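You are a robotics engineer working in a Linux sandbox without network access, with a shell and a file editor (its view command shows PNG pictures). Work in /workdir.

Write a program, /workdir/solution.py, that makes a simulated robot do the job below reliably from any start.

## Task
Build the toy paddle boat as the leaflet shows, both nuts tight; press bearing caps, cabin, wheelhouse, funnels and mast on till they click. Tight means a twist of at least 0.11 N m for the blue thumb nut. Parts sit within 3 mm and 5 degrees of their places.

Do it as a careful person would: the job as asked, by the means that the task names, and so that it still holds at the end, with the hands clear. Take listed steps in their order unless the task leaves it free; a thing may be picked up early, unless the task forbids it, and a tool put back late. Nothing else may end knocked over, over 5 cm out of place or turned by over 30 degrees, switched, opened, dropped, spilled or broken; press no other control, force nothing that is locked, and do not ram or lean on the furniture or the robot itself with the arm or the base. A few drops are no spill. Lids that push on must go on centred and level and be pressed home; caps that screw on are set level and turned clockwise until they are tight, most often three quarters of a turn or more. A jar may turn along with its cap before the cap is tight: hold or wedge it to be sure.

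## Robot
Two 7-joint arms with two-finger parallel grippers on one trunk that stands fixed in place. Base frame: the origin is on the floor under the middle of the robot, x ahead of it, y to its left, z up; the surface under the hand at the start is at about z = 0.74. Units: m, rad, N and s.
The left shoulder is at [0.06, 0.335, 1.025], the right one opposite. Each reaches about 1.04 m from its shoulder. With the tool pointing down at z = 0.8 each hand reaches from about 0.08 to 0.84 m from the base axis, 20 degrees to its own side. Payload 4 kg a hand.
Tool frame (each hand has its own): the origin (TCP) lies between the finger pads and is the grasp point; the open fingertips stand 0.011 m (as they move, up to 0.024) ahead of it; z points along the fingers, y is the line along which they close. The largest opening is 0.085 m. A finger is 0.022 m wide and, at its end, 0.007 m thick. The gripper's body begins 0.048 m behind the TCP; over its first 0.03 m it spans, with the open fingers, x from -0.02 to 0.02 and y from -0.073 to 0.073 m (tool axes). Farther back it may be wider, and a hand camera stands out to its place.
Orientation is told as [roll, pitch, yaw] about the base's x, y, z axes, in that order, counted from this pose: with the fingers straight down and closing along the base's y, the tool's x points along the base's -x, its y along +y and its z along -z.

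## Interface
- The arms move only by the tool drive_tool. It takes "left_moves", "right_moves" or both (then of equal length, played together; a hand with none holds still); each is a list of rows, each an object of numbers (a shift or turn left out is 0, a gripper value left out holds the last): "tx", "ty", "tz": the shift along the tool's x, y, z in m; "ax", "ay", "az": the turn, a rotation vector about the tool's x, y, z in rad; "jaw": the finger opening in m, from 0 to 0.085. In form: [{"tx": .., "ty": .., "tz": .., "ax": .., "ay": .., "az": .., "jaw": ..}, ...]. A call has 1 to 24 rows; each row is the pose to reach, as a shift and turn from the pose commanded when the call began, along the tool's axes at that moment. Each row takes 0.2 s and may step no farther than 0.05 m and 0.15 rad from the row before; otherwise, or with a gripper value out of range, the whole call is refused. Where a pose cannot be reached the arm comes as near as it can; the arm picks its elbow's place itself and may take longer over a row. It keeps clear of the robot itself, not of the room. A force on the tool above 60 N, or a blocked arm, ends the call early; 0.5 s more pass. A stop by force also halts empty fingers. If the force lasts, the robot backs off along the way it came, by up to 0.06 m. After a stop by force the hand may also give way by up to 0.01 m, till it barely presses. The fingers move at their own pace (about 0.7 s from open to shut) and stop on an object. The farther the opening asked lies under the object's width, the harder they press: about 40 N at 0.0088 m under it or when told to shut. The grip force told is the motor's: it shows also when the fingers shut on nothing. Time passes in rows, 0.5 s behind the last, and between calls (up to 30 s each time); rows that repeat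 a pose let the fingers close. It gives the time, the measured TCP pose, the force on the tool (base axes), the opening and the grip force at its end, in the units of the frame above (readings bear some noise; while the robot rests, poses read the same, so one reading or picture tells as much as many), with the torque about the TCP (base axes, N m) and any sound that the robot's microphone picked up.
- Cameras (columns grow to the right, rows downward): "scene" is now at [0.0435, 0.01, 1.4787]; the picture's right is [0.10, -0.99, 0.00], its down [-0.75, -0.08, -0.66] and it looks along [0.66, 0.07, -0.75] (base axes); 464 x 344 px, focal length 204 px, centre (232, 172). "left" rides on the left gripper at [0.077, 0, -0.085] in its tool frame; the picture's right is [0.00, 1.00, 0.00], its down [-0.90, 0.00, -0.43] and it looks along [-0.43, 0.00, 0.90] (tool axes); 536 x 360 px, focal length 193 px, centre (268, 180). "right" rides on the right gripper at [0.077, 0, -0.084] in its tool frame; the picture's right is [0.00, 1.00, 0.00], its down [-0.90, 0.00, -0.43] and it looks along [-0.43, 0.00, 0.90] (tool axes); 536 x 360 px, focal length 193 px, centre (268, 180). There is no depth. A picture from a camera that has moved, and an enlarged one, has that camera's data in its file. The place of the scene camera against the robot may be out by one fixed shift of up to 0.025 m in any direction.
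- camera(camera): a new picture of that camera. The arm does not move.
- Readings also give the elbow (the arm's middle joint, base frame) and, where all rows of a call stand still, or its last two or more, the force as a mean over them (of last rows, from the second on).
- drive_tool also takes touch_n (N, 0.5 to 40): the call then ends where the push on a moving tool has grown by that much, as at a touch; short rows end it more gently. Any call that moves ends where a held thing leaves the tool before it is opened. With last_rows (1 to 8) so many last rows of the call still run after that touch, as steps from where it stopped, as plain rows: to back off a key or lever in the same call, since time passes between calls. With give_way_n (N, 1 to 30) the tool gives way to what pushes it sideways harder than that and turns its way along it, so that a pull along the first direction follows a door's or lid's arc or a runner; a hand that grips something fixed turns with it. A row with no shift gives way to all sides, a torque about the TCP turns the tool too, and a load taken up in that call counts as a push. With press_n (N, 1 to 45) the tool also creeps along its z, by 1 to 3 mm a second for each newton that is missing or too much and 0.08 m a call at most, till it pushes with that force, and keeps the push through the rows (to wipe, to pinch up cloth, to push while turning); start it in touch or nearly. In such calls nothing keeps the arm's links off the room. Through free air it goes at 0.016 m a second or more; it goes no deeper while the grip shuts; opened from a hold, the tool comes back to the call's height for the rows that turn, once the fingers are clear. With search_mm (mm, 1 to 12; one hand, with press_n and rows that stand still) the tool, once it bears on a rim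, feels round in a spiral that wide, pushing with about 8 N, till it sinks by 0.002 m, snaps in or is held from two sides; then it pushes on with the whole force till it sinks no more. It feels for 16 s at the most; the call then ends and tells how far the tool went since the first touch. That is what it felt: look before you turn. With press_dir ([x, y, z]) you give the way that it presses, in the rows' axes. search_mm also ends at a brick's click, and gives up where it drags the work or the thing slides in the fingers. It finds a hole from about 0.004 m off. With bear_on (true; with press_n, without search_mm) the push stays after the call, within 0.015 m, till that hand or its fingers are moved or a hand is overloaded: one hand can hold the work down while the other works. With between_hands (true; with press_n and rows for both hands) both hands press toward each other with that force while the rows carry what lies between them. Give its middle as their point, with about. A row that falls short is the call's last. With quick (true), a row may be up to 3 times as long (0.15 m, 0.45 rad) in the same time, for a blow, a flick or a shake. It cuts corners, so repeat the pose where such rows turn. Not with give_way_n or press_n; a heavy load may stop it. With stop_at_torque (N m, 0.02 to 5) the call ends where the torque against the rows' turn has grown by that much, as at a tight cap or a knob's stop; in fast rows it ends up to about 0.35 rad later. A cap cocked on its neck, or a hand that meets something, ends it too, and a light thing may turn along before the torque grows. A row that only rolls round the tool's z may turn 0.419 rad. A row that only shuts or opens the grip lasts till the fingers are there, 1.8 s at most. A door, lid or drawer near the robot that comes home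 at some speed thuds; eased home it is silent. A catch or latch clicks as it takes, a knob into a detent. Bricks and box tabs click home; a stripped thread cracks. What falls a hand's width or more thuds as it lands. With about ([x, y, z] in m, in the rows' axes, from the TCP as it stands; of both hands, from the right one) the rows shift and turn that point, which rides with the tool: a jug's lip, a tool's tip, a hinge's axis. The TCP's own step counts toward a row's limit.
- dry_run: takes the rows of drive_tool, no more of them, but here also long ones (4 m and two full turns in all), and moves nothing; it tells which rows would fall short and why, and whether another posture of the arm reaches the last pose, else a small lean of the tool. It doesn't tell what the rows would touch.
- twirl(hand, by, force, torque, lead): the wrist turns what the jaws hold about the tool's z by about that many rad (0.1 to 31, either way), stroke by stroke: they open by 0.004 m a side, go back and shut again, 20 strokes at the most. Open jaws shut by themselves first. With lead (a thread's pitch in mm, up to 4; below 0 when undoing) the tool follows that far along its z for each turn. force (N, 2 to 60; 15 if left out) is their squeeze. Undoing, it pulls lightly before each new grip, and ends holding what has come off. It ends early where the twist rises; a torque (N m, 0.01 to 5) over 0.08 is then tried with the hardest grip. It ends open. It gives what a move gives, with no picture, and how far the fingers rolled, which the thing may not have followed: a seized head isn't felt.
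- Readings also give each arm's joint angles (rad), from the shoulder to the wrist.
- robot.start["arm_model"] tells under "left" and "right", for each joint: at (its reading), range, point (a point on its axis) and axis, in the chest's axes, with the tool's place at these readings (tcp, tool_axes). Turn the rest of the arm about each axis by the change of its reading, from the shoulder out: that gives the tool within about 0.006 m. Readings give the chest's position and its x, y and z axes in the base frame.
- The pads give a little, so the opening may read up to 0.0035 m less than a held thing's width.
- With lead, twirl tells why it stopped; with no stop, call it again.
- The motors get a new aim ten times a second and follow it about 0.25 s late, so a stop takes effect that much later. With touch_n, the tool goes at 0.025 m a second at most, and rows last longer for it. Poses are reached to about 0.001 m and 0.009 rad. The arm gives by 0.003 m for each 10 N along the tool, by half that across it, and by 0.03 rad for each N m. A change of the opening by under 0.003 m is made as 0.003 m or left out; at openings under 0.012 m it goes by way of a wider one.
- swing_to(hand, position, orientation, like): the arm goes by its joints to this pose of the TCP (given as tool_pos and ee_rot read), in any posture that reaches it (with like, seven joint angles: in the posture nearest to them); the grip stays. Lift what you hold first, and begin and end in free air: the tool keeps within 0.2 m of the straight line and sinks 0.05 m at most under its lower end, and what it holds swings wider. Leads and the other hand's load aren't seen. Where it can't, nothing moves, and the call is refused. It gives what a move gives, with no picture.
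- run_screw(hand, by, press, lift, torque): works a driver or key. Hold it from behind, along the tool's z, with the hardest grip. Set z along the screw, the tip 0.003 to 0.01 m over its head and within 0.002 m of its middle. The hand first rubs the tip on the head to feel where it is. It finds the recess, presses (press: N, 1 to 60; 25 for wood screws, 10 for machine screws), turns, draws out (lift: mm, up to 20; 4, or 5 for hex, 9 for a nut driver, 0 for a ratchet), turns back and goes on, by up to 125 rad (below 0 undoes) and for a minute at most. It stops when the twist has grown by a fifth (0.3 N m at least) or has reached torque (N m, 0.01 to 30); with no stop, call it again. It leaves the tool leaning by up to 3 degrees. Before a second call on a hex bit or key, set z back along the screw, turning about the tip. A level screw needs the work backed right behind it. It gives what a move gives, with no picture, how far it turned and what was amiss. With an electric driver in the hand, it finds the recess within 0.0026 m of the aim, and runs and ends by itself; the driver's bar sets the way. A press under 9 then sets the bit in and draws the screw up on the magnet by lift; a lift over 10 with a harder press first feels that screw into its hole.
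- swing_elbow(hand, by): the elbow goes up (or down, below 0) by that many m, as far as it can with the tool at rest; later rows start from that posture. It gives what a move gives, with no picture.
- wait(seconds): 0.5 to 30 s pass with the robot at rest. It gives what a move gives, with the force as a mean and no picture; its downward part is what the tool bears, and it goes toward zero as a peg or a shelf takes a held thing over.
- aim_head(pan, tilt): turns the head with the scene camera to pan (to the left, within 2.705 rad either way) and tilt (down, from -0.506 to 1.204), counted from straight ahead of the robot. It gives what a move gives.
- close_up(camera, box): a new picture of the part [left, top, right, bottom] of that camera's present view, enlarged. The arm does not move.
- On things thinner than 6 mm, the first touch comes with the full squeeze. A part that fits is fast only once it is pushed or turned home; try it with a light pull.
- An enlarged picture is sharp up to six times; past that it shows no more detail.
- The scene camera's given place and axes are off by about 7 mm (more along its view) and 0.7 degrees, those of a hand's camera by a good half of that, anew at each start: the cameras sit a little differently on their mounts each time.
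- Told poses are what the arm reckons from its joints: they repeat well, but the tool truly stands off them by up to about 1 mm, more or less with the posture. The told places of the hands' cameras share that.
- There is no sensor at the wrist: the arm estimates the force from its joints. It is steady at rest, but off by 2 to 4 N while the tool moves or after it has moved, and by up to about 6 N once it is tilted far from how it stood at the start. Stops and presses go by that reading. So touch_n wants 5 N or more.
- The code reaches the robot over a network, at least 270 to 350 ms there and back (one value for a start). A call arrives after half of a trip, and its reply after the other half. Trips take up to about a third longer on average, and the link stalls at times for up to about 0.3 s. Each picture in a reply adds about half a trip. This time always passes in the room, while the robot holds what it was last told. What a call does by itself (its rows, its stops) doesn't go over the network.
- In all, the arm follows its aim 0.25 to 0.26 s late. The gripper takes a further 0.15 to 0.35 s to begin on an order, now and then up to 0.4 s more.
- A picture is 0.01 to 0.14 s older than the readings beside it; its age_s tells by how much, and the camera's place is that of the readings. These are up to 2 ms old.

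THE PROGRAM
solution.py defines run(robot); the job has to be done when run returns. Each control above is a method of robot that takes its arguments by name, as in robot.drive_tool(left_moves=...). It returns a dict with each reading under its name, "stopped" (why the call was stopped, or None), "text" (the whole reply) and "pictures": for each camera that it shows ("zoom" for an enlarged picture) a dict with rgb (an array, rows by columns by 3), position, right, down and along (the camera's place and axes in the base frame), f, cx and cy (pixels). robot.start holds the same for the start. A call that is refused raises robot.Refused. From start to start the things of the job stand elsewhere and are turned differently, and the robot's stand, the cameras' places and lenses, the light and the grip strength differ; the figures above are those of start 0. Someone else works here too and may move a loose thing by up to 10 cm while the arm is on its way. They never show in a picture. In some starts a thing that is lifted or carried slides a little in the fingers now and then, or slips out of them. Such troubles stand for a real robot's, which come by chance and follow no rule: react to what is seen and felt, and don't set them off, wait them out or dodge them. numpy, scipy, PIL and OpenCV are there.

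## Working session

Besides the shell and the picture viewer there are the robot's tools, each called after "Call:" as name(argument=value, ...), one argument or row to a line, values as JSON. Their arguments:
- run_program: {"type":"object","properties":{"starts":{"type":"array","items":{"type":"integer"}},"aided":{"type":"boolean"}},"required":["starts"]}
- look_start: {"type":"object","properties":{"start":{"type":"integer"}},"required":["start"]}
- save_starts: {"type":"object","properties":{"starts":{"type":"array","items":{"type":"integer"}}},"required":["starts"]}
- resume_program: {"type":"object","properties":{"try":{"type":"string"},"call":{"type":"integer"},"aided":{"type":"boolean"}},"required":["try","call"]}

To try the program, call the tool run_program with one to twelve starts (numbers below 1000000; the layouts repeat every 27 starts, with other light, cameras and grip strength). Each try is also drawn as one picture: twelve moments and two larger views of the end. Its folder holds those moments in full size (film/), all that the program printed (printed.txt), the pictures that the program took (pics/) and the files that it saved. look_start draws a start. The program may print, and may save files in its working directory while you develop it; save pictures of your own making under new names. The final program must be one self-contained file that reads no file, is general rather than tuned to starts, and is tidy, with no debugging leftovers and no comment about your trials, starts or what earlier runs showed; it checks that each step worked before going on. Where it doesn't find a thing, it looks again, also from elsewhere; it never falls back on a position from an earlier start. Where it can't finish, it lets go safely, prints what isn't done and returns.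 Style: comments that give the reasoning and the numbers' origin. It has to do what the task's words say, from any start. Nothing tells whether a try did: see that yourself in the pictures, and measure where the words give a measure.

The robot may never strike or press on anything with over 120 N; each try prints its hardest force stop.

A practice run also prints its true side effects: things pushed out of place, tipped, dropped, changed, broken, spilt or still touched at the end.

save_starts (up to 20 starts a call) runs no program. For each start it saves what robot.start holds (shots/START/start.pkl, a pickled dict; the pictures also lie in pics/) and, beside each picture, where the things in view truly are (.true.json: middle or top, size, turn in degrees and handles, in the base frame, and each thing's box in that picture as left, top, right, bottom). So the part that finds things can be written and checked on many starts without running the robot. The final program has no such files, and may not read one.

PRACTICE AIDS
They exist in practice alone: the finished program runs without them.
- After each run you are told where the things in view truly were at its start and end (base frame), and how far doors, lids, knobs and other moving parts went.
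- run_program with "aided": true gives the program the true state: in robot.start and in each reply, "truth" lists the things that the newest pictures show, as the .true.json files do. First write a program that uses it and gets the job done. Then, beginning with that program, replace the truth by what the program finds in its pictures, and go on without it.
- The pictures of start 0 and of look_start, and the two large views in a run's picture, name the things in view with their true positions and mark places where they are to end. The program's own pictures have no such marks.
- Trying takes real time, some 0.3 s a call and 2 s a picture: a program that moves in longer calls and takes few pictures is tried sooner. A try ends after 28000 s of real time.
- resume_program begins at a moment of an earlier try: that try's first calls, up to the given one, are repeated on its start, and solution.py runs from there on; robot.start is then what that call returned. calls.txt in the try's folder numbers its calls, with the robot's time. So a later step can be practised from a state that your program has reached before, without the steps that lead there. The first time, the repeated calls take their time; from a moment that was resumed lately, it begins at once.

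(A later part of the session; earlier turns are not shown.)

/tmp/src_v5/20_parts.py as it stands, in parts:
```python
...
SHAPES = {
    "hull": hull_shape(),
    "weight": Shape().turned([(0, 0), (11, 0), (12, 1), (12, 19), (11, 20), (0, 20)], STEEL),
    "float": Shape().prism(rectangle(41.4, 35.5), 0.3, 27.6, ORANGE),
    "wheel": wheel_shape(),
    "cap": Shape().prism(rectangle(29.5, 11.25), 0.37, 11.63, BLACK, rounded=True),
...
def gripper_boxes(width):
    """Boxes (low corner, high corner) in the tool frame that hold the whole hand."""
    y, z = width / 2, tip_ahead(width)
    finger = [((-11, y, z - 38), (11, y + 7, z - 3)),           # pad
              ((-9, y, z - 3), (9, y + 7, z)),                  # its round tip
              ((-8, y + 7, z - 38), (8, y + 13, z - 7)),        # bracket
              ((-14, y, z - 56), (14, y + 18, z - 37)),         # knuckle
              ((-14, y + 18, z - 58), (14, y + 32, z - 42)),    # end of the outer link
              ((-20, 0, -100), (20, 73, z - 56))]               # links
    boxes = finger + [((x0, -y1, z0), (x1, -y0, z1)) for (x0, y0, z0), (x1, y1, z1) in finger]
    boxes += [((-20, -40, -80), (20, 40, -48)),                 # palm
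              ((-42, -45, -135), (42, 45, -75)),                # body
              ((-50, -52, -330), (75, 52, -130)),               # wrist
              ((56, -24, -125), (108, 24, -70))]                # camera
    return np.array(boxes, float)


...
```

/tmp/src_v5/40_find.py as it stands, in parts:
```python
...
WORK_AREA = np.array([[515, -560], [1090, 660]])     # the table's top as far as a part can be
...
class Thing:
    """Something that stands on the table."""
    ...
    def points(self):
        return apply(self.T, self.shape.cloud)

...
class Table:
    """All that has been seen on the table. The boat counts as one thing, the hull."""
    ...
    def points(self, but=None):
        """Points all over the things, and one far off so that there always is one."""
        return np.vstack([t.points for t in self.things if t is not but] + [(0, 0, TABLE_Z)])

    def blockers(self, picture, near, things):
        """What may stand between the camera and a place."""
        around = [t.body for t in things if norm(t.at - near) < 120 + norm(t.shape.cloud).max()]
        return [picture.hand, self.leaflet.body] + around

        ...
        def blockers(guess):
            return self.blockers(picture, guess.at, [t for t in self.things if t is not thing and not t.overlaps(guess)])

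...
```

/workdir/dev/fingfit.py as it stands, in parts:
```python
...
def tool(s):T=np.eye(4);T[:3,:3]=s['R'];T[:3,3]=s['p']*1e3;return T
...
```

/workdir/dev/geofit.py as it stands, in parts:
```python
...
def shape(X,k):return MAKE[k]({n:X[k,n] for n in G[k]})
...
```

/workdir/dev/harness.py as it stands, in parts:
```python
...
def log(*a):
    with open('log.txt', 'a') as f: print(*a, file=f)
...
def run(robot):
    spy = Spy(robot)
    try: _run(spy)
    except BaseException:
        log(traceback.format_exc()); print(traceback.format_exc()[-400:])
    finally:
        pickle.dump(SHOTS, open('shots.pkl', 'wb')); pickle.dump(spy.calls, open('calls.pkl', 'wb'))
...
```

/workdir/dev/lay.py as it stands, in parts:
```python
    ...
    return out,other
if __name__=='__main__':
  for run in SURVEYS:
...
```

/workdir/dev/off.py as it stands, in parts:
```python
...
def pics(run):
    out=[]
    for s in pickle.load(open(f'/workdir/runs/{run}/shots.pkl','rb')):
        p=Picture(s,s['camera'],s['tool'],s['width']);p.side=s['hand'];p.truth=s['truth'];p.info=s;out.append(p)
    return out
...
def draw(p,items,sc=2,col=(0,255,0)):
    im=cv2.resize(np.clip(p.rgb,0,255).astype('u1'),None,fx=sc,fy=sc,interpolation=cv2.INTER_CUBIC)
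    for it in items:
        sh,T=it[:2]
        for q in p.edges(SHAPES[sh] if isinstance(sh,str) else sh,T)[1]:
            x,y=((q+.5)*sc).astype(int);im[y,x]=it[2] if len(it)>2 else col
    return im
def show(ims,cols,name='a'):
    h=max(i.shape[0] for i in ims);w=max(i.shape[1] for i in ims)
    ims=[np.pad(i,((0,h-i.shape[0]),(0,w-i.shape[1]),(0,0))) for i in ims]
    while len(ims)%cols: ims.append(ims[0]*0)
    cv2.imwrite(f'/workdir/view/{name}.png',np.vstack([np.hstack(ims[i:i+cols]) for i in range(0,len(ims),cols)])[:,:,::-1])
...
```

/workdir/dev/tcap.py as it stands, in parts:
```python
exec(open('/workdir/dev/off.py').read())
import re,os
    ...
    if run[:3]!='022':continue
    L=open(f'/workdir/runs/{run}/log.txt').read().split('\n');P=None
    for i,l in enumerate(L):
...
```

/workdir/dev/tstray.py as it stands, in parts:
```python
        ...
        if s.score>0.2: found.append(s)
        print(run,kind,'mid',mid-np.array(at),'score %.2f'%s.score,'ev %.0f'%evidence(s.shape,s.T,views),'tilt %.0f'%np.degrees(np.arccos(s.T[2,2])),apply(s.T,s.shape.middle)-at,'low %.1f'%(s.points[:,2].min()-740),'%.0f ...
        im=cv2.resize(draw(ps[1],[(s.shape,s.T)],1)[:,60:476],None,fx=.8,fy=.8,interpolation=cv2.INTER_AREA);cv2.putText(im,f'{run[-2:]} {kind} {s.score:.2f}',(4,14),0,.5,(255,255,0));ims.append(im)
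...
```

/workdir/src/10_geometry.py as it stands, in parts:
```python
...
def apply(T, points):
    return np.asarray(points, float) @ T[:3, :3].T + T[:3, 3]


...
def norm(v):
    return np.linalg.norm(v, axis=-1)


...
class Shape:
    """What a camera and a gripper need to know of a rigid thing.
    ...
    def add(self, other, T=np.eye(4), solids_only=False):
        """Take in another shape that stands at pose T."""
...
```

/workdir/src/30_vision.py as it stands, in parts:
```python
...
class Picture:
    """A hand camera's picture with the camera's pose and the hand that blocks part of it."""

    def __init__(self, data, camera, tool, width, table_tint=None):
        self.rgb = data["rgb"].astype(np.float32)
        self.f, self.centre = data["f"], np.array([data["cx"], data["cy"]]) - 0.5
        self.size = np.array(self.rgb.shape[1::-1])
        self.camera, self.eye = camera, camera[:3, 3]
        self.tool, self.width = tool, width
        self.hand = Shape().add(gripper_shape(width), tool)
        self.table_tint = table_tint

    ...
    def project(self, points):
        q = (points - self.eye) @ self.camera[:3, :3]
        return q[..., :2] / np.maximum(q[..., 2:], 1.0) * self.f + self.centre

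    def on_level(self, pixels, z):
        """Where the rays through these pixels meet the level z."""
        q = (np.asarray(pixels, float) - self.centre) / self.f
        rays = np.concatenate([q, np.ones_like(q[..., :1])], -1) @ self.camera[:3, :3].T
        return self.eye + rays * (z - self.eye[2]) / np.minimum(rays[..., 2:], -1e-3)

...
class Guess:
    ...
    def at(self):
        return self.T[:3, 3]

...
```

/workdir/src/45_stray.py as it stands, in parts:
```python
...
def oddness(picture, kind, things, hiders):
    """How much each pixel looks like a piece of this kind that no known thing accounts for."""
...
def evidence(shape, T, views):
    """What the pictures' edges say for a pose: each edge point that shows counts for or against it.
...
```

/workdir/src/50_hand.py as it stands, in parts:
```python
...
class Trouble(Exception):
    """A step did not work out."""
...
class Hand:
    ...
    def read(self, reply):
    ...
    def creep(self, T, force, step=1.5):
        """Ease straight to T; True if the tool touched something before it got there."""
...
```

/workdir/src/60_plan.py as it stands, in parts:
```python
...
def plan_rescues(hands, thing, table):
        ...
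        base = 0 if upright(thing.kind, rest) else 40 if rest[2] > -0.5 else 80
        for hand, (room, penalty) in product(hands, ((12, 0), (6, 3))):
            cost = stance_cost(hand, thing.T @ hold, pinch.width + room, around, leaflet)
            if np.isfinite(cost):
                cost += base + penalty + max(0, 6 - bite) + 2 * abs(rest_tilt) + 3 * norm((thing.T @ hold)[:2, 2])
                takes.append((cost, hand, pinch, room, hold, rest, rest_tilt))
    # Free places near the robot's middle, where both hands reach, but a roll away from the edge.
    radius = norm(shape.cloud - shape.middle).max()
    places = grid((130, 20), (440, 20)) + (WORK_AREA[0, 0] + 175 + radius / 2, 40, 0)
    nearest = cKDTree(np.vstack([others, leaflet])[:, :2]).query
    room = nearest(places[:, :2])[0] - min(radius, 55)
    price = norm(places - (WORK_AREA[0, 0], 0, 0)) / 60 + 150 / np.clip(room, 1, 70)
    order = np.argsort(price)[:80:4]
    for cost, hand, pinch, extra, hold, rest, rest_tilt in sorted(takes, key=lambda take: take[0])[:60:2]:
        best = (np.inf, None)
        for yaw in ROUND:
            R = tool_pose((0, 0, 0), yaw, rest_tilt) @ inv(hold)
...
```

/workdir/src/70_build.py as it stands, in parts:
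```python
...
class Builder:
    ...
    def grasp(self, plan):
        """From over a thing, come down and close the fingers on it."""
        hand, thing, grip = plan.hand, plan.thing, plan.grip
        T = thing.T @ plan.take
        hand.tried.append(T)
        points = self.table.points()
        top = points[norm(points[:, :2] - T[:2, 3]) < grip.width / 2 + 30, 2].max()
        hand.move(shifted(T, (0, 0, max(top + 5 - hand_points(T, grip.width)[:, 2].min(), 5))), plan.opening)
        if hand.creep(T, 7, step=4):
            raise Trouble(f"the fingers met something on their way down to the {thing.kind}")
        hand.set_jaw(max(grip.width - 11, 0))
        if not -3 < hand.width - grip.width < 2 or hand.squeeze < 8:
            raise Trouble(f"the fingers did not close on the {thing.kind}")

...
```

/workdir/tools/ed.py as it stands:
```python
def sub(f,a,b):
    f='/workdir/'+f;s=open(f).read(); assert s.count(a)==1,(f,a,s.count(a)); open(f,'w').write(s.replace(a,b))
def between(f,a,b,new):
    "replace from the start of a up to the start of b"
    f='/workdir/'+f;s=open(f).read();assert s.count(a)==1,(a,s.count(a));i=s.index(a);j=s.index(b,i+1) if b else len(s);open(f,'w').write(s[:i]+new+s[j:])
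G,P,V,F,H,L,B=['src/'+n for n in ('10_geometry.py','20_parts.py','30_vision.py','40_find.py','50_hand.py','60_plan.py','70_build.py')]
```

```bash
cd /workdir && cat > /tmp/e2.py <<'EOF'
exec(open('/workdir/tools/ed.py').read())
sub(P,"((-42, -45, -135), (42, 45, -75)),","((-45, -45, -135), (45, 45, -75)),")
sub(B,"""        if hand.creep(T, 7, step=4):
            raise Trouble(f"the fingers met something on their way down to the {thing.kind}")
""","""        # On top of a part the fingers would stop 8 mm short or more; a later touch is the table's.
        if hand.creep(T, 7, step=4) and hand.at[2] > T[2, 3] + 6:
            raise Trouble(f"the fingers met something on their way down to the {thing.kind}")
""")
sub(L,"(WORK_AREA[0, 0] + 175 + radius / 2, 40, 0)","(WORK_AREA[0, 0] + 195 + radius / 2, 40, 0)")
EOF
python3 /tmp/e2.py
cat > dev/tsight.py <<'EOF'
# replay the sightings of logged runs: tsight.py NAME run[:first:last] ...
exec(open('/workdir/dev/off.py').read())
import os,re
def note(*a):
    if os.environ.get('V'): print(*[round(float(x),2) if isinstance(x,(float,np.floating)) else x for x in a])
def table_of(st):
    t=Table(st['leaflet']);whole=Shape()
    for k,T in st['fitted']: whole.add(SHAPES[k],T)
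    t.shapes['hull']=whole;t.left=st['left'];t.things=[Thing(k,t.shapes[k],T,s) for k,T,s in st['things']];return t
def sightings(run):
    L=open(f'/workdir/runs/{run}/log.txt').read().split('\n');S=pickle.load(open(f'/workdir/runs/{run}/shots.pkl','rb'))
    idx=[];ck=None;out=[];wide={}
    for l in L:
        if m:=re.search(r'checkpoint .* call (\d+)',l): ck=m[1]
        if m:=re.search(r'picture (\d+) zoom ([\d.]+)',l):
            idx.append(int(m[1]))
            if m[2]=='1.0': wide[S[idx[-1]]['hand']]=idx[-1]
        elif l.startswith('* sight'):
            m=re.match(r'\* sight (.*?) \[(.*?)\] \[(.*?)\] ([\d.]+) \[(.*?)\] \[(.*?)\]',l)
            f=lambda s:np.array(s.split(),float)
            out.append(dict(kind=m[1],place=f(m[2]),score=float(m[4]),up=f(m[5]),at=f(m[6]),shots=[S[i] for i in idx[-4:]],idx=idx[-4:],ck=ck));idx=[]
        elif l.startswith('*') and not l.startswith('*    pose'): idx=[]
    return out
def views_of(run,s):
    st=pickle.load(open(f'/workdir/runs/{run}/ck_{s["ck"]}.pkl','rb'));table=table_of(st)
    table.things=[t for t in table.things if t.kind!=s['kind'] or norm(t.at-s['place'])>60]
    tint={h['side']:h['table_tint'] for h in st['hands']}
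    return table,[Picture(x,x['camera'],x['tool'],x['width'],tint[x['hand']]) for x in s['shots']]
if __name__=='__main__':
  ims=[];only=os.environ.get('K','').split(',')
  for arg in sys.argv[2:]:
    run,*sel=arg.split(':')
    for n,s in enumerate(sightings(run)):
        if sel and str(n) not in sel[0].split(','): continue
        if only!=[''] and s['kind'] not in only: continue
        table,ps=views_of(run,s);kind=s['kind'];t0=time.time()
        if os.environ.get('LIST'):
            print(run,n,kind,s['place'].round(),s['score'],s['up'],s['at'].round(),s['idx']);items=[];sc=s['score']
        else:
            heats=[(p,oddness(p,kind,table.things,[p.hand,table.leaflet.body])) for p in ps]
            t=locate_stray(kind,s['place'],heats,table)
            views=[(p,table.blockers(p,t.at,table.things)) for p in ps]
            print(run,n,kind,'was %.2f'%s['score'],s['up'],s['at'].round(),'now %.2f'%t.score,t.T[2,:3],apply(t.T,t.shape.middle).round(),'ev %.0f'%evidence(t.shape,t.T,views),'low %.1f'%(t.points[:,2].min()-740),'%.0fs'%(time.time()-t0),flush=True);items=[(t.shape,t.T)];sc=t.score
        k=float(os.environ.get('SC',.6))
        im=cv2.resize(draw(ps[min(1,len(ps)-1)],items,1)[:,60:476],None,fx=k,fy=k,interpolation=cv2.INTER_AREA);cv2.putText(im,f'{run[-2:]}:{n} {kind} {sc:.2f}',(4,14),0,.5,(255,255,0));ims.append(im)
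  show(ims,int(4.8/k),sys.argv[1])
EOF
LIST=1 OMP_NUM_THREADS=1 python3 dev/tsight.py a 025_start81 025_start87
```

```text
025_start81 0 float [669.  72. 760.] 0.525 [-0.93  0.01 -0.38] [667.  53. 772.] [63, 64, 65, 66]
025_start81 1 float [669.  72. 760.] 0.519 [-0.92  0.01 -0.38] [667.  53. 772.] [91, 92, 93, 94]
025_start81 2 float [669.  72. 760.] 0.521 [-0.92  0.01 -0.39] [667.  53. 773.] [119, 120, 121, 122]
025_start81 3 float [670.  71. 760.] 0.536 [-0.93  0.   -0.37] [667.  53. 772.] [147, 148, 149, 150]
025_start81 4 float [669.  72. 760.] 0.519 [-0.92  0.01 -0.39] [667.  53. 773.] [175, 176, 177, 178]
025_start81 5 wheel [615. 165. 760.] 0.553 [-0.33 -0.   -0.94] [617. 166. 770.] [207, 208, 209, 210]
025_start81 6 wheel [590. 280. 767.] 0.557 [-0.38 -0.   -0.92] [539. 280. 767.] [212, 213, 214, 215]
025_start81 7 cap [517.  81. 760.] 0.0 [0.67 0.12 0.73] [544. 115. 834.] [250, 251, 252, 253]
025_start81 8 cap [517.  41. 760.] 0.065 [0.32 0.93 0.18] [533.  94. 827.] [254, 255, 256, 257]
025_start81 9 cap [516. 284. 760.] 0.007 [-0.9   0.22  0.37] [506. 241. 770.] [258, 259, 260, 261]
025_start81 10 cap [ 517. -182.  760.] 0.101 [-0.89  0.41  0.22] [ 548. -147.  850.] [262, 263, 264, 265]
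025_start81 11 cap [516. 235. 760.] 0.025 [-0.12 -0.87  0.47] [507. 185. 749.] [266, 267, 268, 269]
025_start81 12 cap [516. 195. 760.] 0.0 [-0.11 -0.18  0.98] [578. 163. 751.] [270, 271, 272, 273]
025_start81 13 cap [516. 275. 760.] 0.008 [-0.9   0.17  0.41] [506. 235. 773.] [351, 352, 353, 354]
025_start81 14 cap [517. -54. 760.] 0.087 [-0.57 -0.24  0.78] [536.   7. 840.] [355, 356, 357, 358]
025_start81 15 cap [517. -94. 760.] 0.014 [-0.    0.94  0.33] [ 516. -138.  747.] [359, 360, 361, 362]
025_start81 16 cap [ 518. -203.  760.] 0.233 [ 0.91  0.35 -0.22] [ 548. -151.  860.] [363, 364, 365, 366]
025_start81 17 cap [ 517. -215.  760.] 0.0 [-0.98 -0.07 -0.19] [ 520. -159.  791.] [392, 393, 394, 395]
025_start81 18 cap [517. -55. 760.] 0.101 [0.25 0.95 0.19] [537.   5. 842.] [396, 397, 398, 399]
025_start81 19 cap [517. -95. 760.] 0.01 [-0.16  0.93  0.33] [ 516. -139.  749.] [400, 401, 402, 403]
025_start81 20 cap [516. 285. 760.] 0.001 [-0.91  0.18  0.37] [512. 245. 756.] [404, 405, 406, 407]
025_start81 21 cap [517. 205. 760.] 0.017 [0.02 0.22 0.97] [511. 158. 781.] [408, 409, 410, 411]
025_start81 22 cap [517.  32. 760.] 0.0 [-0.64  0.75  0.15] [537.   9. 806.] [412, 413, 414, 415]
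025_start81 23 cap [517. -54. 760.] 0.062 [-0.56 -0.24  0.79] [536.   7. 840.] [464, 465, 466, 467]
025_start81 24 cap [517. -94. 760.] 0.011 [0.89 0.28 0.36] [ 509. -154.  768.] [468, 469, 470, 471]
025_start81 25 cap [516. 279. 760.] 0.0 [ 1.   -0.07 -0.07] [516. 246. 755.] [472, 473, 474, 475]
025_start81 26 cap [ 517. -204.  760.] 0.22 [ 0.93  0.28 -0.22] [ 548. -154.  861.] [476, 477, 478, 479]
025_start81 27 cap [517. -72. 760.] 0.0 [-0.6   0.16  0.78] [540. -51. 799.] [505, 506, 507, 508]
025_start81 28 cap [ 517. -203.  760.] 0.119 [ 0.9   0.38 -0.22] [ 545. -156.  847.] [509, 510, 511, 512]
025_start81 29 cap [ 517. -244.  760.] 0.023 [0.01 0.21 0.98] [ 520. -212.  823.] [513, 514, 515, 516]
025_start81 30 cap [517. 268. 760.] 0.048 [-0.05 -0.01  1.  ] [517. 202. 746.] [517, 518, 519, 520]
025_start81 31 cap [518. 224. 760.] 0.0 [-0.99  0.06 -0.1 ] [518. 161. 756.] [521, 522, 523, 524]
025_start81 32 cap [517. 184. 760.] 0.051 [-0.09  0.22  0.97] [523. 136. 769.] [525, 526, 527, 528]
025_start81 33 cap [517. -53. 760.] 0.04 [-0.57 -0.24  0.79] [536.   8. 840.] [577, 578, 579, 580]
025_start81 34 cap [ 517. -204.  760.] 0.088 [-0.89  0.4   0.22] [ 548. -158.  847.] [581, 582, 583, 584]
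025_start81 35 cap [ 517. -245.  760.] 0.032 [-0.08  0.04  1.  ] [ 521. -212.  822.] [585, 586, 587, 588]
025_start81 36 cap [517. 257. 760.] 0.0 [-0.99  0.04 -0.09] [517. 182. 755.] [589, 590, 591, 592]
025_start81 37 cap [517. 177. 760.] 0.058 [-0.01  0.98  0.21] [529. 136. 799.] [593, 594, 595, 596]
025_start81 38 cap [518.  35. 760.] 0.0 [-0.73  0.65  0.19] [536.  22. 803.] [597, 598, 599, 600]
025_start81 39 deck [ 870. -262.  746.] 0.587 [-0.  0.  1.] [ 870. -263.  747.] [646, 647, 648, 649]
025_start81 40 nut [ 678. -154.  749.] 0.521 [-0.01  0.    1.  ] [ 677. -153.  749.] [673, 674, 675, 676]
025_start81 41 green sailor [542. -93. 760.] 0.362 [-1.    0.    0.01] [546. -92. 749.] [758, 759, 760, 761]
025_start81 42 green sailor [ 580. -140.  758.] 0.512 [0.01 0.   1.  ] [ 579. -139.  758.] [763, 764, 765, 766]
025_start81 43 ring [582. -18. 745.] 0.566 [-0.01  0.    1.  ] [582. -18. 745.] [792, 793, 794, 795]
025_start81 44 ring [583. -18. 745.] 0.55 [0.01 0.01 1.  ] [582. -18. 745.] [815, 816, 817, 818]
025_start81 45 ring [582. -17. 745.] 0.556 [ 0. -0.  1.] [583. -18. 745.] [838, 839, 840, 841]
025_start81 46 ring [583. -17. 745.] 0.568 [-0. -0.  1.] [583. -17. 745.] [861, 862, 863, 864]
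025_start81 47 ring [583. -18. 745.] 0.581 [ 0. -0.  1.] [583. -17. 745.] [884, 885, 886, 887]
025_start87 0 weight [665. 236. 750.] 0.412 [ 0. -0. -1.] [665. 236. 750.] [42, 43, 44, 45]
025_start87 1 nut [636.  45. 760.] 0.603 [-0.   -0.01  1.  ] [637.  78. 801.] [118, 119, 120, 121]
025_start87 2 nut [577. 260. 749.] 0.556 [0.01 0.01 1.  ] [578. 260. 749.] [123, 124, 125, 126]
025_start87 3 wheelhouse [601. -12. 760.] 0.029 [-0.47 -0.81  0.35] [628. -44. 805.] [188, 189, 190, 191]
025_start87 4 wheelhouse [606. -15. 760.] 0.047 [-0.58 -0.79  0.19] [631. -37. 814.] [240, 241, 242, 243]
025_start87 5 wheelhouse [599. -12. 760.] 0.024 [-0.96  0.09  0.28] [623. -36. 808.] [292, 293, 294, 295]
025_start87 6 wheelhouse [600. -12. 760.] 0.015 [ 0.12 -0.96  0.25] [615. -24. 805.] [344, 345, 346, 347]
025_start87 7 wheelhouse [602. -12. 760.] 0.043 [0.47 0.85 0.23] [629. -40. 809.] [396, 397, 398, 399]
```

View /workdir/view/a.png

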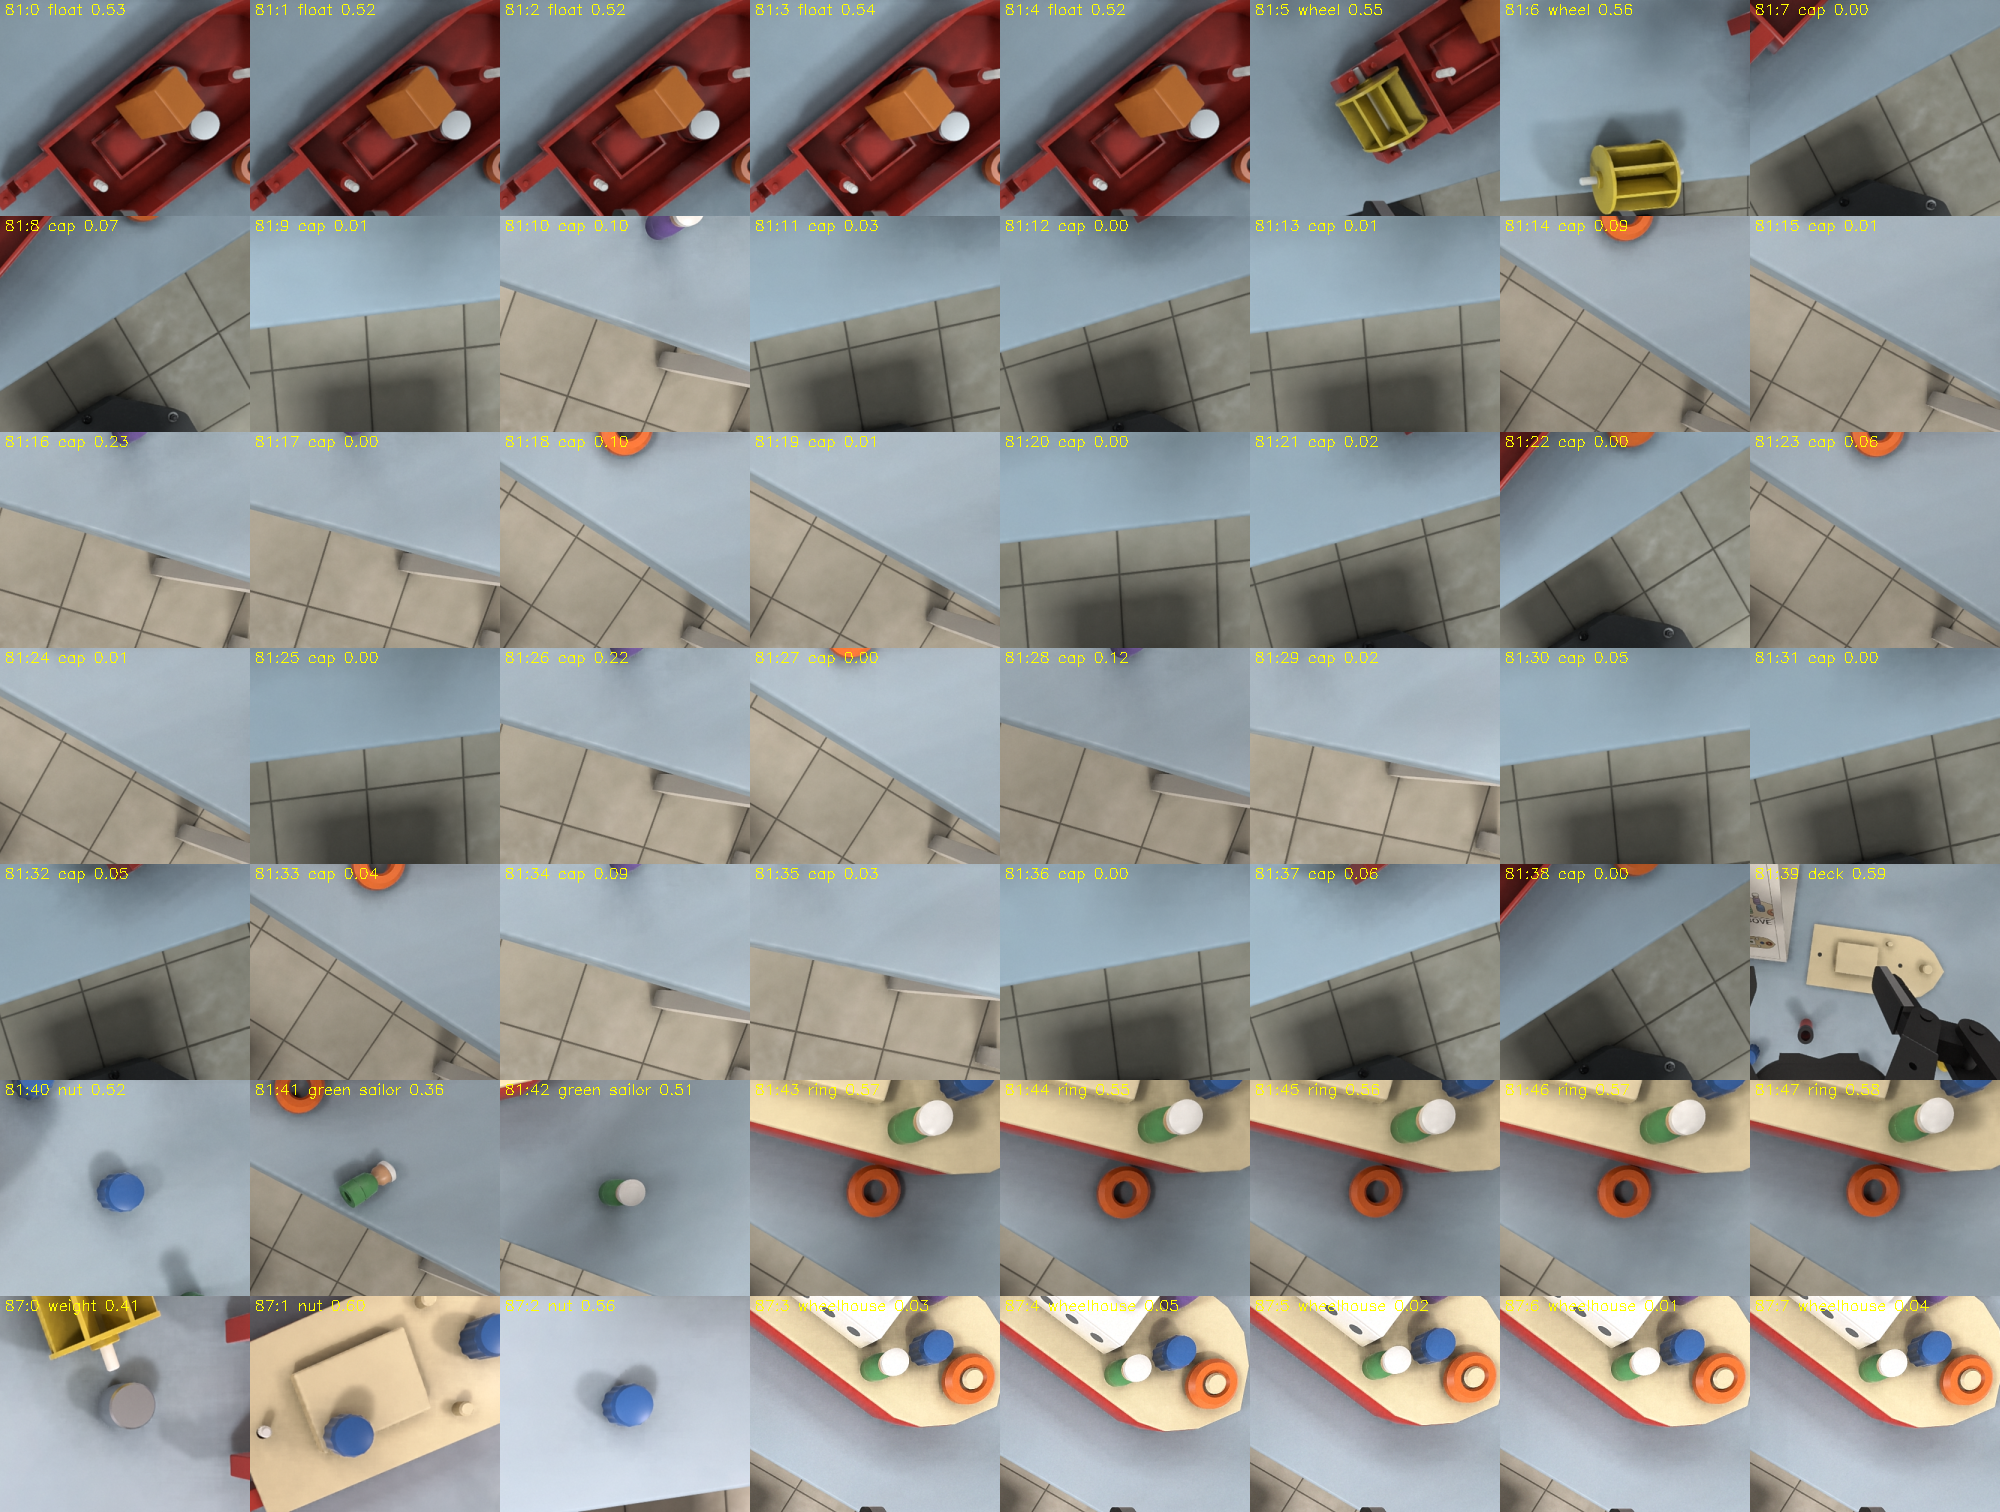

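```bash
cd /workdir && cat > /tmp/edge.py <<'EOF'
exec(open('/workdir/dev/off.py').read())
import os
for run in [r for r in sorted(os.listdir('/workdir/runs')) if r[:3] in('022','023','025') and os.path.exists(f'/workdir/runs/{r}/shots.pkl')]:
    S=pickle.load(open(f'/workdir/runs/{run}/shots.pkl','rb'))[:30];out=[]
    for s in S:
        p=Picture(s,s['camera'],s['tool'],s['width'])
        if abs(p.tool[2,3]-1110)<5 and 1.5<p.f/193<4:
            yc=p.on_level(p.centre,740)
            if yc[0]>700: continue
            for y in (yc[1]-100,yc[1]+100):
                xs=np.arange(480,580,.5);pts=np.stack([np.repeat(xs[:,None],20,1),y+np.tile(np.arange(20.),(len(xs),1)),740+0*np.ones((len(xs),20))],-1)
                c=cv2.remap(p.rgb,p.project(pts).astype('f4'),None,cv2.INTER_LINEAR,borderMode=cv2.BORDER_REPLICATE).mean(1)
                g=norm(gaussian_filter1d(c,2,axis=0,order=1));out.append((int(y),xs[g.argmax()]))
    print(run,' '.join('%d:%d'%o for o in sorted(out)))
EOF
OMP_NUM_THREADS=1 python3 /tmp/edge.py; LIST=1 OMP_NUM_THREADS=1 python3 dev/tsight.py a 025_start88 025_start95 | cut -c1-120
```

```text
022_start27 -189:523 -189:523 -189:569 -189:572 10:480 10:482 10:522 10:523 11:523 11:531 211:523 211:574 221:523 221:539 421:484 421:523
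022_start28 -433:480 -433:484 -433:521 -433:522 -233:485 -233:491 -233:522 -233:522 -193:499 -193:522 -193:522 -193:523 6:480 6:522 6:522 6:576 22:523 22:546 222:524 222:529 232:501 232:524 432:493 432:524
022_start30 -193:523 -193:523 -193:523 -193:551 6:480 6:511 6:523 6:524 20:522 20:541 220:510 220:522 231:503 231:521 431:521 431:549
022_start32 -194:483 -194:505 -194:522 -194:522 5:480 5:495 5:522 5:522 19:522 19:576 219:515 219:523 230:523 230:570 430:523 430:565
022_start33 -186:523 -186:523 -186:523 -186:550 13:480 13:523 13:524 13:577 17:523 17:551 217:523 217:560 227:523 227:576 427:522 427:571
022_start35 
022_start36 -184:524 -184:524 -184:551 -184:561 15:480 15:523 15:523 15:572 20:523 20:567 220:523 220:558 228:497 228:524 428:524 428:533
022_start37 -187:500 -187:522 -187:524 -187:524 12:480 12:522 12:522 12:550 19:523 19:536 219:498 219:523 228:523 228:577 428:523 428:552
022_start38 -190:504 -190:522 -190:523 -190:524 9:480 9:522 9:523 9:559 19:524 19:531 219:486 219:524 231:523 231:526 431:498 431:523
022_start39 -185:516 -185:519 -185:522 -185:522 14:480 14:515 14:522 14:522 24:524 24:550 224:524 224:576 233:502 233:523 433:524 433:536
022_start40 -192:503 -192:524 -192:524 -192:561 7:480 7:524 7:524 7:569 23:522 23:545 223:523 223:564 233:524 233:552 433:493 433:524
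022_start44 -185:482 -185:515 -185:524 -185:524 13:523 13:559 14:480 14:482 14:524 14:524 213:523 213:557 223:522 223:553 224:522 224:575 423:523 423:552 424:523 424:556
023_start54 -191:524 -191:525 -191:532 -191:578 8:480 8:523 8:524 8:576 19:512 19:521 219:522 219:573 230:521 230:571 430:521 430:571
023_start55 -424:480 -424:522 -424:524 -424:550 -224:491 -224:523 -224:524 -224:530 -183:523 -183:524 -183:571 -183:575 16:480 16:483 16:523 16:523 18:523 18:526 218:505 218:523 225:489 225:524 425:513 425:524
023_start57 -193:525 -193:525 -193:555 -193:561 6:480 6:523 6:524 6:549 16:522 16:548 216:523 216:531 227:483 227:522 427:484 427:523
023_start59 -187:522 -187:522 -187:537 -187:548 12:480 12:522 12:522 12:564 25:521 25:575 225:522 225:567 235:521 235:568 435:521 435:578
023_start60 -191:522 -191:523 -191:551 -191:554 8:480 8:522 8:522 8:576 20:505 20:523 220:523 220:525 230:516 230:523 430:523 430:555
023_start62 -187:525 -187:525 -187:536 -187:552 12:480 12:516 12:523 12:523 15:521 15:544 215:521 215:564 224:499 224:521 424:518 424:521
025_start81 -186:523 -186:523 -186:531 -186:576 13:480 13:520 13:523 13:523 26:515 26:522 226:522 226:538 234:482 234:522 434:492 434:522
025_start84 -184:523 -184:523 -184:528 -184:553 15:480 15:522 15:523 15:567 20:521 20:570 220:492 220:521 231:521 231:543 431:483 431:522
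025_start85 -425:480 -425:522 -425:523 -425:575 -225:522 -225:522 -225:560 -225:566 -185:523 -185:523 -185:535 -185:553 14:480 14:482 14:522 14:523 16:499 16:521 216:522 216:555 226:517 226:521 426:522 426:567
025_start87 -184:524 -184:524 -184:528 -184:549 15:480 15:482 15:524 15:524 17:492 17:523 217:523 217:561 225:522 225:553 425:495 425:523
025_start88 -190:522 -190:522 -190:545 -190:577 9:480 9:522 9:523 9:552 22:523 22:541 222:523 222:547 231:524 231:550 431:523 431:566
025_start95 -189:522 -189:522 -189:555 -189:577 10:480 10:486 10:522 10:572 19:521 19:571 219:522 219:575 228:522 228:539 428:522 428:568
025_start96 -426:480 -426:482 -426:522 -426:523 -226:522 -226:522 -226:563 -226:576 -188:491 -188:512 -188:523 -188:524 11:480 11:523 11:524 11:562 16:482 16:522 216:482 216:522 225:521 225:567 425:521 425:543
025_start88 0 wheel [662. 139. 760.] 0.532 [-0.22  0.   -0.98] [660. 123. 767.] [68, 69, 70, 71]
025_start88 1 cap [612. 258. 746.] 0.457 [ 0.02  0.01 -1.  ] [611. 258. 746.] [92, 93, 94, 95]
025_start88 2 cap [611. 258. 746.] 0.458 [ 0.   -0.01 -1.  ] [611. 258. 746.] [108, 109, 110, 111]
025_start88 3 cap [611. 259. 746.] 0.462 [-0.01 -0.   -1.  ] [611. 258. 746.] [124, 125, 126, 127]
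025_start88 4 cap [611. 259. 746.] 0.45 [-0.   -0.01 -1.  ] [611. 258. 746.] [140, 141, 142, 143]
025_start88 5 cap [598. 200. 755.] 0.464 [-1. -0. -0.] [599. 200. 755.] [145, 146, 147, 148]
025_start88 6 cap [603. 196. 746.] 0.477 [-1. -0. -0.] [599. 200. 755.] [161, 162, 163, 164]
025_start88 7 cap [781. 429. 746.] 0.475 [-0.01 -0.01  1.  ] [781. 429. 746.] [179, 180, 181, 182]
025_start88 8 funnel [753.  43. 760.] 0.0 [-0.98  0.    0.2 ] [747.   6. 753.] [271, 272, 273, 274]
025_start88 9 funnel [712. -25. 760.] 0.171 [-0.48  0.06 -0.88] [718. -55. 809.] [275, 276, 277, 278]
025_start88 10 funnel [517. -70. 760.] 0.0 [-0.99  0.03 -0.15] [522. -16. 778.] [279, 280, 281, 282]
025_start88 11 funnel [761. -22. 760.] 0.004 [ 0.75 -0.66  0.04] [758. -37. 750.] [283, 284, 285, 286]
025_start88 12 funnel [ 518. -197.  760.] 0.0 [-0.98 -0.    0.2 ] [ 525. -156.  789.] [287, 288, 289, 290]
025_start88 13 funnel [518. 208. 760.] 0.0 [-0.98 -0.   -0.22] [513. 155. 785.] [291, 292, 293, 294]
025_start88 14 funnel [752.  43. 760.] 0.0 [-0.98 -0.01  0.22] [745.  13. 753.] [372, 373, 374, 375]
025_start88 15 funnel [711. -25. 760.] 0.154 [-0.5   0.08 -0.86] [718. -55. 809.] [376, 377, 378, 379]
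025_start88 16 funnel [770. -51. 760.] 0.0 [-0.73  0.01 -0.68] [730. -53. 796.] [380, 381, 382, 383]
025_start88 17 funnel [ 517. -206.  760.] 0.0 [-0.97  0.02  0.25] [ 525. -165.  794.] [384, 385, 386, 387]
025_start88 18 funnel [517. 265. 760.] 0.0 [-0.83 -0.01  0.56] [526. 222. 799.] [388, 389, 390, 391]
025_start88 19 funnel [517. -89. 760.] 0.0 [-0.94  0.03 -0.34] [516. -35. 788.] [392, 393, 394, 395]
025_start88 20 funnel [753.  42. 760.] 0.0 [-0.99 -0.    0.16] [745.  12. 752.] [420, 421, 422, 423]
025_start88 21 funnel [770. -51. 760.] 0.0 [-0.77 -0.01 -0.64] [728. -55. 794.] [424, 425, 426, 427]
025_start88 22 funnel [710. -24. 760.] 0.027 [-0.9   0.01  0.43] [714. -48. 817.] [428, 429, 430, 431]
025_start88 23 funnel [517. 206. 760.] 0.0 [-0.61  0.07  0.79] [525. 161. 795.] [432, 433, 434, 435]
025_start88 24 funnel [517. 265. 760.] 0.0 [-0.77 -0.03  0.64] [526. 221. 798.] [436, 437, 438, 439]
025_start88 25 funnel [516. -71. 760.] 0.0 [-0.99  0.    0.14] [ 504. -128.  752.] [440, 441, 442, 443]
025_start88 26 funnel [754.  39. 760.] 0.0 [-0.98  0.    0.21] [744.  15. 753.] [468, 469, 470, 471]
025_start88 27 funnel [770. -51. 760.] 0.0 [-0.71  0.02 -0.7 ] [730. -53. 796.] [472, 473, 474, 475]
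025_start88 28 funnel [719. -22. 760.] 0.174 [-0.46  0.06 -0.89] [717. -55. 809.] [476, 477, 478, 479]
025_start88 29 funnel [ 517. -195.  760.] 0.0 [-0.79 -0.01 -0.61] [ 529. -135.  817.] [480, 481, 482, 483]
025_start88 30 funnel [ 517. -235.  760.] 0.061 [-0.54  0.11  0.84] [ 539. -184.  856.] [484, 485, 486, 487]
025_start88 31 funnel [517.  87. 760.] 0.0 [-0.98 -0.   -0.19] [510.  49. 774.] [488, 489, 490, 491]
025_start88 32 funnel [753.  44. 760.] 0.0 [-0.99  0.    0.14] [744.  11. 752.] [516, 517, 518, 519]
025_start88 33 funnel [770. -49. 760.] 0.0 [-0.83  0.07 -0.56] [730. -53. 797.] [520, 521, 522, 523]
025_start88 34 funnel [710. -25. 760.] 0.162 [-0.52  0.07 -0.85] [717. -55. 809.] [524, 525, 526, 527]
025_start88 35 funnel [517.  66. 760.] 0.0 [-0.98 -0.   -0.19] [511.  12. 779.] [528, 529, 530, 531]
025_start88 36 funnel [517. 267. 760.] 0.0 [-0.93  0.02  0.36] [527. 222. 803.] [532, 533, 534, 535]
025_start88 37 funnel [518. 205. 760.] 0.0 [-0.98 -0.   -0.22] [515. 161. 793.] [536, 537, 538, 539]
025_start88 38 funnel [755.  39. 760.] 0.0 [-0.97  0.    0.22] [746.  11. 753.] [588, 589, 590, 591]
025_start88 39 funnel [771. -50. 760.] 0.0 [-0.7  -0.01 -0.71] [730. -54. 795.] [592, 593, 594, 595]
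025_start88 40 funnel [715. -24. 760.] 0.026 [-0.88  0.04 -0.46] [714. -49. 818.] [596, 597, 598, 599]
025_start88 41 funnel [517. 267. 760.] 0.0 [-0.79 -0.02  0.62] [526. 223. 799.] [600, 601, 602, 603]
025_start88 42 funnel [758.  -9. 760.] 0.006 [-0.79  0.02 -0.61] [767. -43. 783.] [604, 605, 606, 607]
025_start88 43 funnel [517. -56. 760.] 0.0 [-0.91 -0.01  0.42] [519. -36. 776.] [608, 609, 610, 611]
025_start95 0 cap [688. 313. 746.] 0.428 [-0.01  1.   -0.02] [688. 314. 746.] [59, 60, 61, 62]
025_start95 1 cap [578. 260. 746.] 0.375 [0.02 1.   0.04] [579. 260. 746.] [64, 65, 66, 67]
025_start95 2 cap [577. 259. 746.] 0.47 [-0.02 -0.01  1.  ] [579. 259. 746.] [80, 81, 82, 83]
025_start95 3 cap [578. 259. 746.] 0.476 [0.01 0.02 1.  ] [579. 259. 746.] [105, 106, 107, 108]
025_start95 4 cap [578. 259. 746.] 0.466 [-0.01  0.01  1.  ] [579. 259. 746.] [130, 131, 132, 133]
025_start95 5 cap [579. 259. 746.] 0.42 [-0.    1.    0.01] [581. 258. 746.] [155, 156, 157, 158]
025_start95 6 purple sailor [545. 342. 760.] 0.0 [-0.39  0.14  0.91] [560. 398. 826.] [220, 221, 222, 223]
025_start95 7 purple sailor [ 669. -106.  760.] 0.389 [-1.   -0.02 -0.03] [ 674. -109.  749.] [224, 225, 226, 227]
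025_start95 8 purple sailor [553. 107. 760.] 0.0 [-0.24  0.01 -0.97] [528. 165. 793.] [253, 254, 255, 256]
025_start95 9 purple sailor [547.   9. 760.] 0.0 [-0.45 -0.01  0.89] [552. -40. 812.] [257, 258, 259, 260]
025_start95 10 purple sailor [ 671. -108.  760.] 0.386 [-1.   -0.04 -0.02] [ 674. -110.  749.] [261, 262, 263, 264]
025_start95 11 purple sailor [556. 119. 760.] 0.021 [ 0.28 -0.16  0.95] [528. 168. 796.] [290, 291, 292, 293]
025_start95 12 purple sailor [553.  79. 760.] 0.0 [-0.36 -0.13 -0.92] [533. 130. 807.] [294, 295, 296, 297]
025_start95 13 purple sailor [545.  13. 760.] 0.0 [-0.52  0.11 -0.85] [554. -43. 787.] [298, 299, 300, 301]
025_start95 14 purple sailor [543. -28. 760.] 0.0 [-0.47 -0.04 -0.88] [522.  21. 767.] [302, 303, 304, 305]
025_start95 15 purple sailor [ 670. -106.  760.] 0.384 [-1.    0.   -0.03] [ 676. -109.  749.] [306, 307, 308, 309]
025_start95 16 purple sailor [540. 119. 760.] 0.0 [-0.72  0.13 -0.68] [518. 154. 822.] [335, 336, 337, 338]
025_start95 17 purple sailor [ 670. -106.  760.] 0.358 [-1.    0.    0.02] [ 676. -108.  749.] [339, 340, 341, 342]
025_start95 18 purple sailor [554. 122. 760.] 0.019 [-0.28  0.16  0.95] [528. 170. 798.] [368, 369, 370, 371]
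025_start95 19 purple sailor [551.  81. 760.] 0.0 [-0.33 -0.05 -0.94] [529. 144. 794.] [372, 373, 374, 375]
025_start95 20 purple sailor [544.  10. 760.] 0.0 [-0.66 -0.   -0.75] [522. -41. 767.] [376, 377, 378, 379]
025_start95 21 purple sailor [542. -31. 760.] 0.0 [-0.48 -0.03 -0.88] [521.  20. 766.] [380, 381, 382, 383]
025_start95 22 purple sailor [ 671. -105.  760.] 0.382 [-1.    0.   -0.04] [ 676. -108.  749.] [384, 385, 386, 387]
025_start95 23 ring [ 578. -121.  745.] 0.588 [-0.  0.  1.] [ 578. -121.  745.] [410, 411, 412, 413]
025_start95 24 ring [ 578. -121.  745.] 0.595 [-0. -0.  1.] [ 579. -121.  745.] [429, 430, 431, 432]
025_start95 25 ring [ 578. -120.  745.] 0.623 [0. 0. 1.] [ 579. -120.  745.] [448, 449, 450, 451]
025_start95 26 ring [ 580. -120.  745.] 0.616 [-0.   -0.01  1.  ] [ 580. -120.  745.] [467, 468, 469, 470]
025_start95 27 ring [ 580. -119.  745.] 0.615 [0. 0. 1.] [ 581. -120.  745.] [486, 487, 488, 489]
025_start95 28 cabin [648.  20. 760.] 0.457 [-0.    0.32  0.95] [649.  58. 810.] [522, 523, 524, 525]
025_start95 29 cabin [614. 300. 762.] 0.497 [-0.01 -0.23  0.97] [612. 304. 767.] [527, 528, 529, 530]
025_start95 30 cabin [614. 300. 762.] 0.507 [0. 0. 1.] [614. 298. 762.] [532, 533, 534, 535]
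025_start95 31 funnel [ 652. -177.  759.] 0.598 [-0.   -0.01  1.  ] [ 653. -176.  759.] [560, 561, 562, 563]
025_start95 32 funnel [ 653. -176.  759.] 0.605 [0. 0. 1.] [ 653. -176.  759.] [578, 579, 580, 581]
025_start95 33 funnel [ 653. -176.  759.] 0.616 [-0. -0.  1.] [ 653. -176.  759.] [596, 597, 598, 599]
025_start95 34 funnel [580. 262. 759.] 0.0 [-1.   -0.   -0.01] [579. 255. 751.] [630, 631, 632, 633]
025_start95 35 funnel [563. 134. 760.] 0.565 [-1.   -0.04  0.04] [562. 125. 750.] [697, 698, 699, 700]
025_start95 36 funnel [ 581. -140.  750.] 0.563 [-1.   -0.03  0.04] [ 579. -145.  750.] [702, 703, 704, 705]
025_start95 37 funnel [ 581. -140.  759.] 0.542 [-0.   -0.01  1.  ] [ 583. -141.  759.] [707, 708, 709, 710]
```

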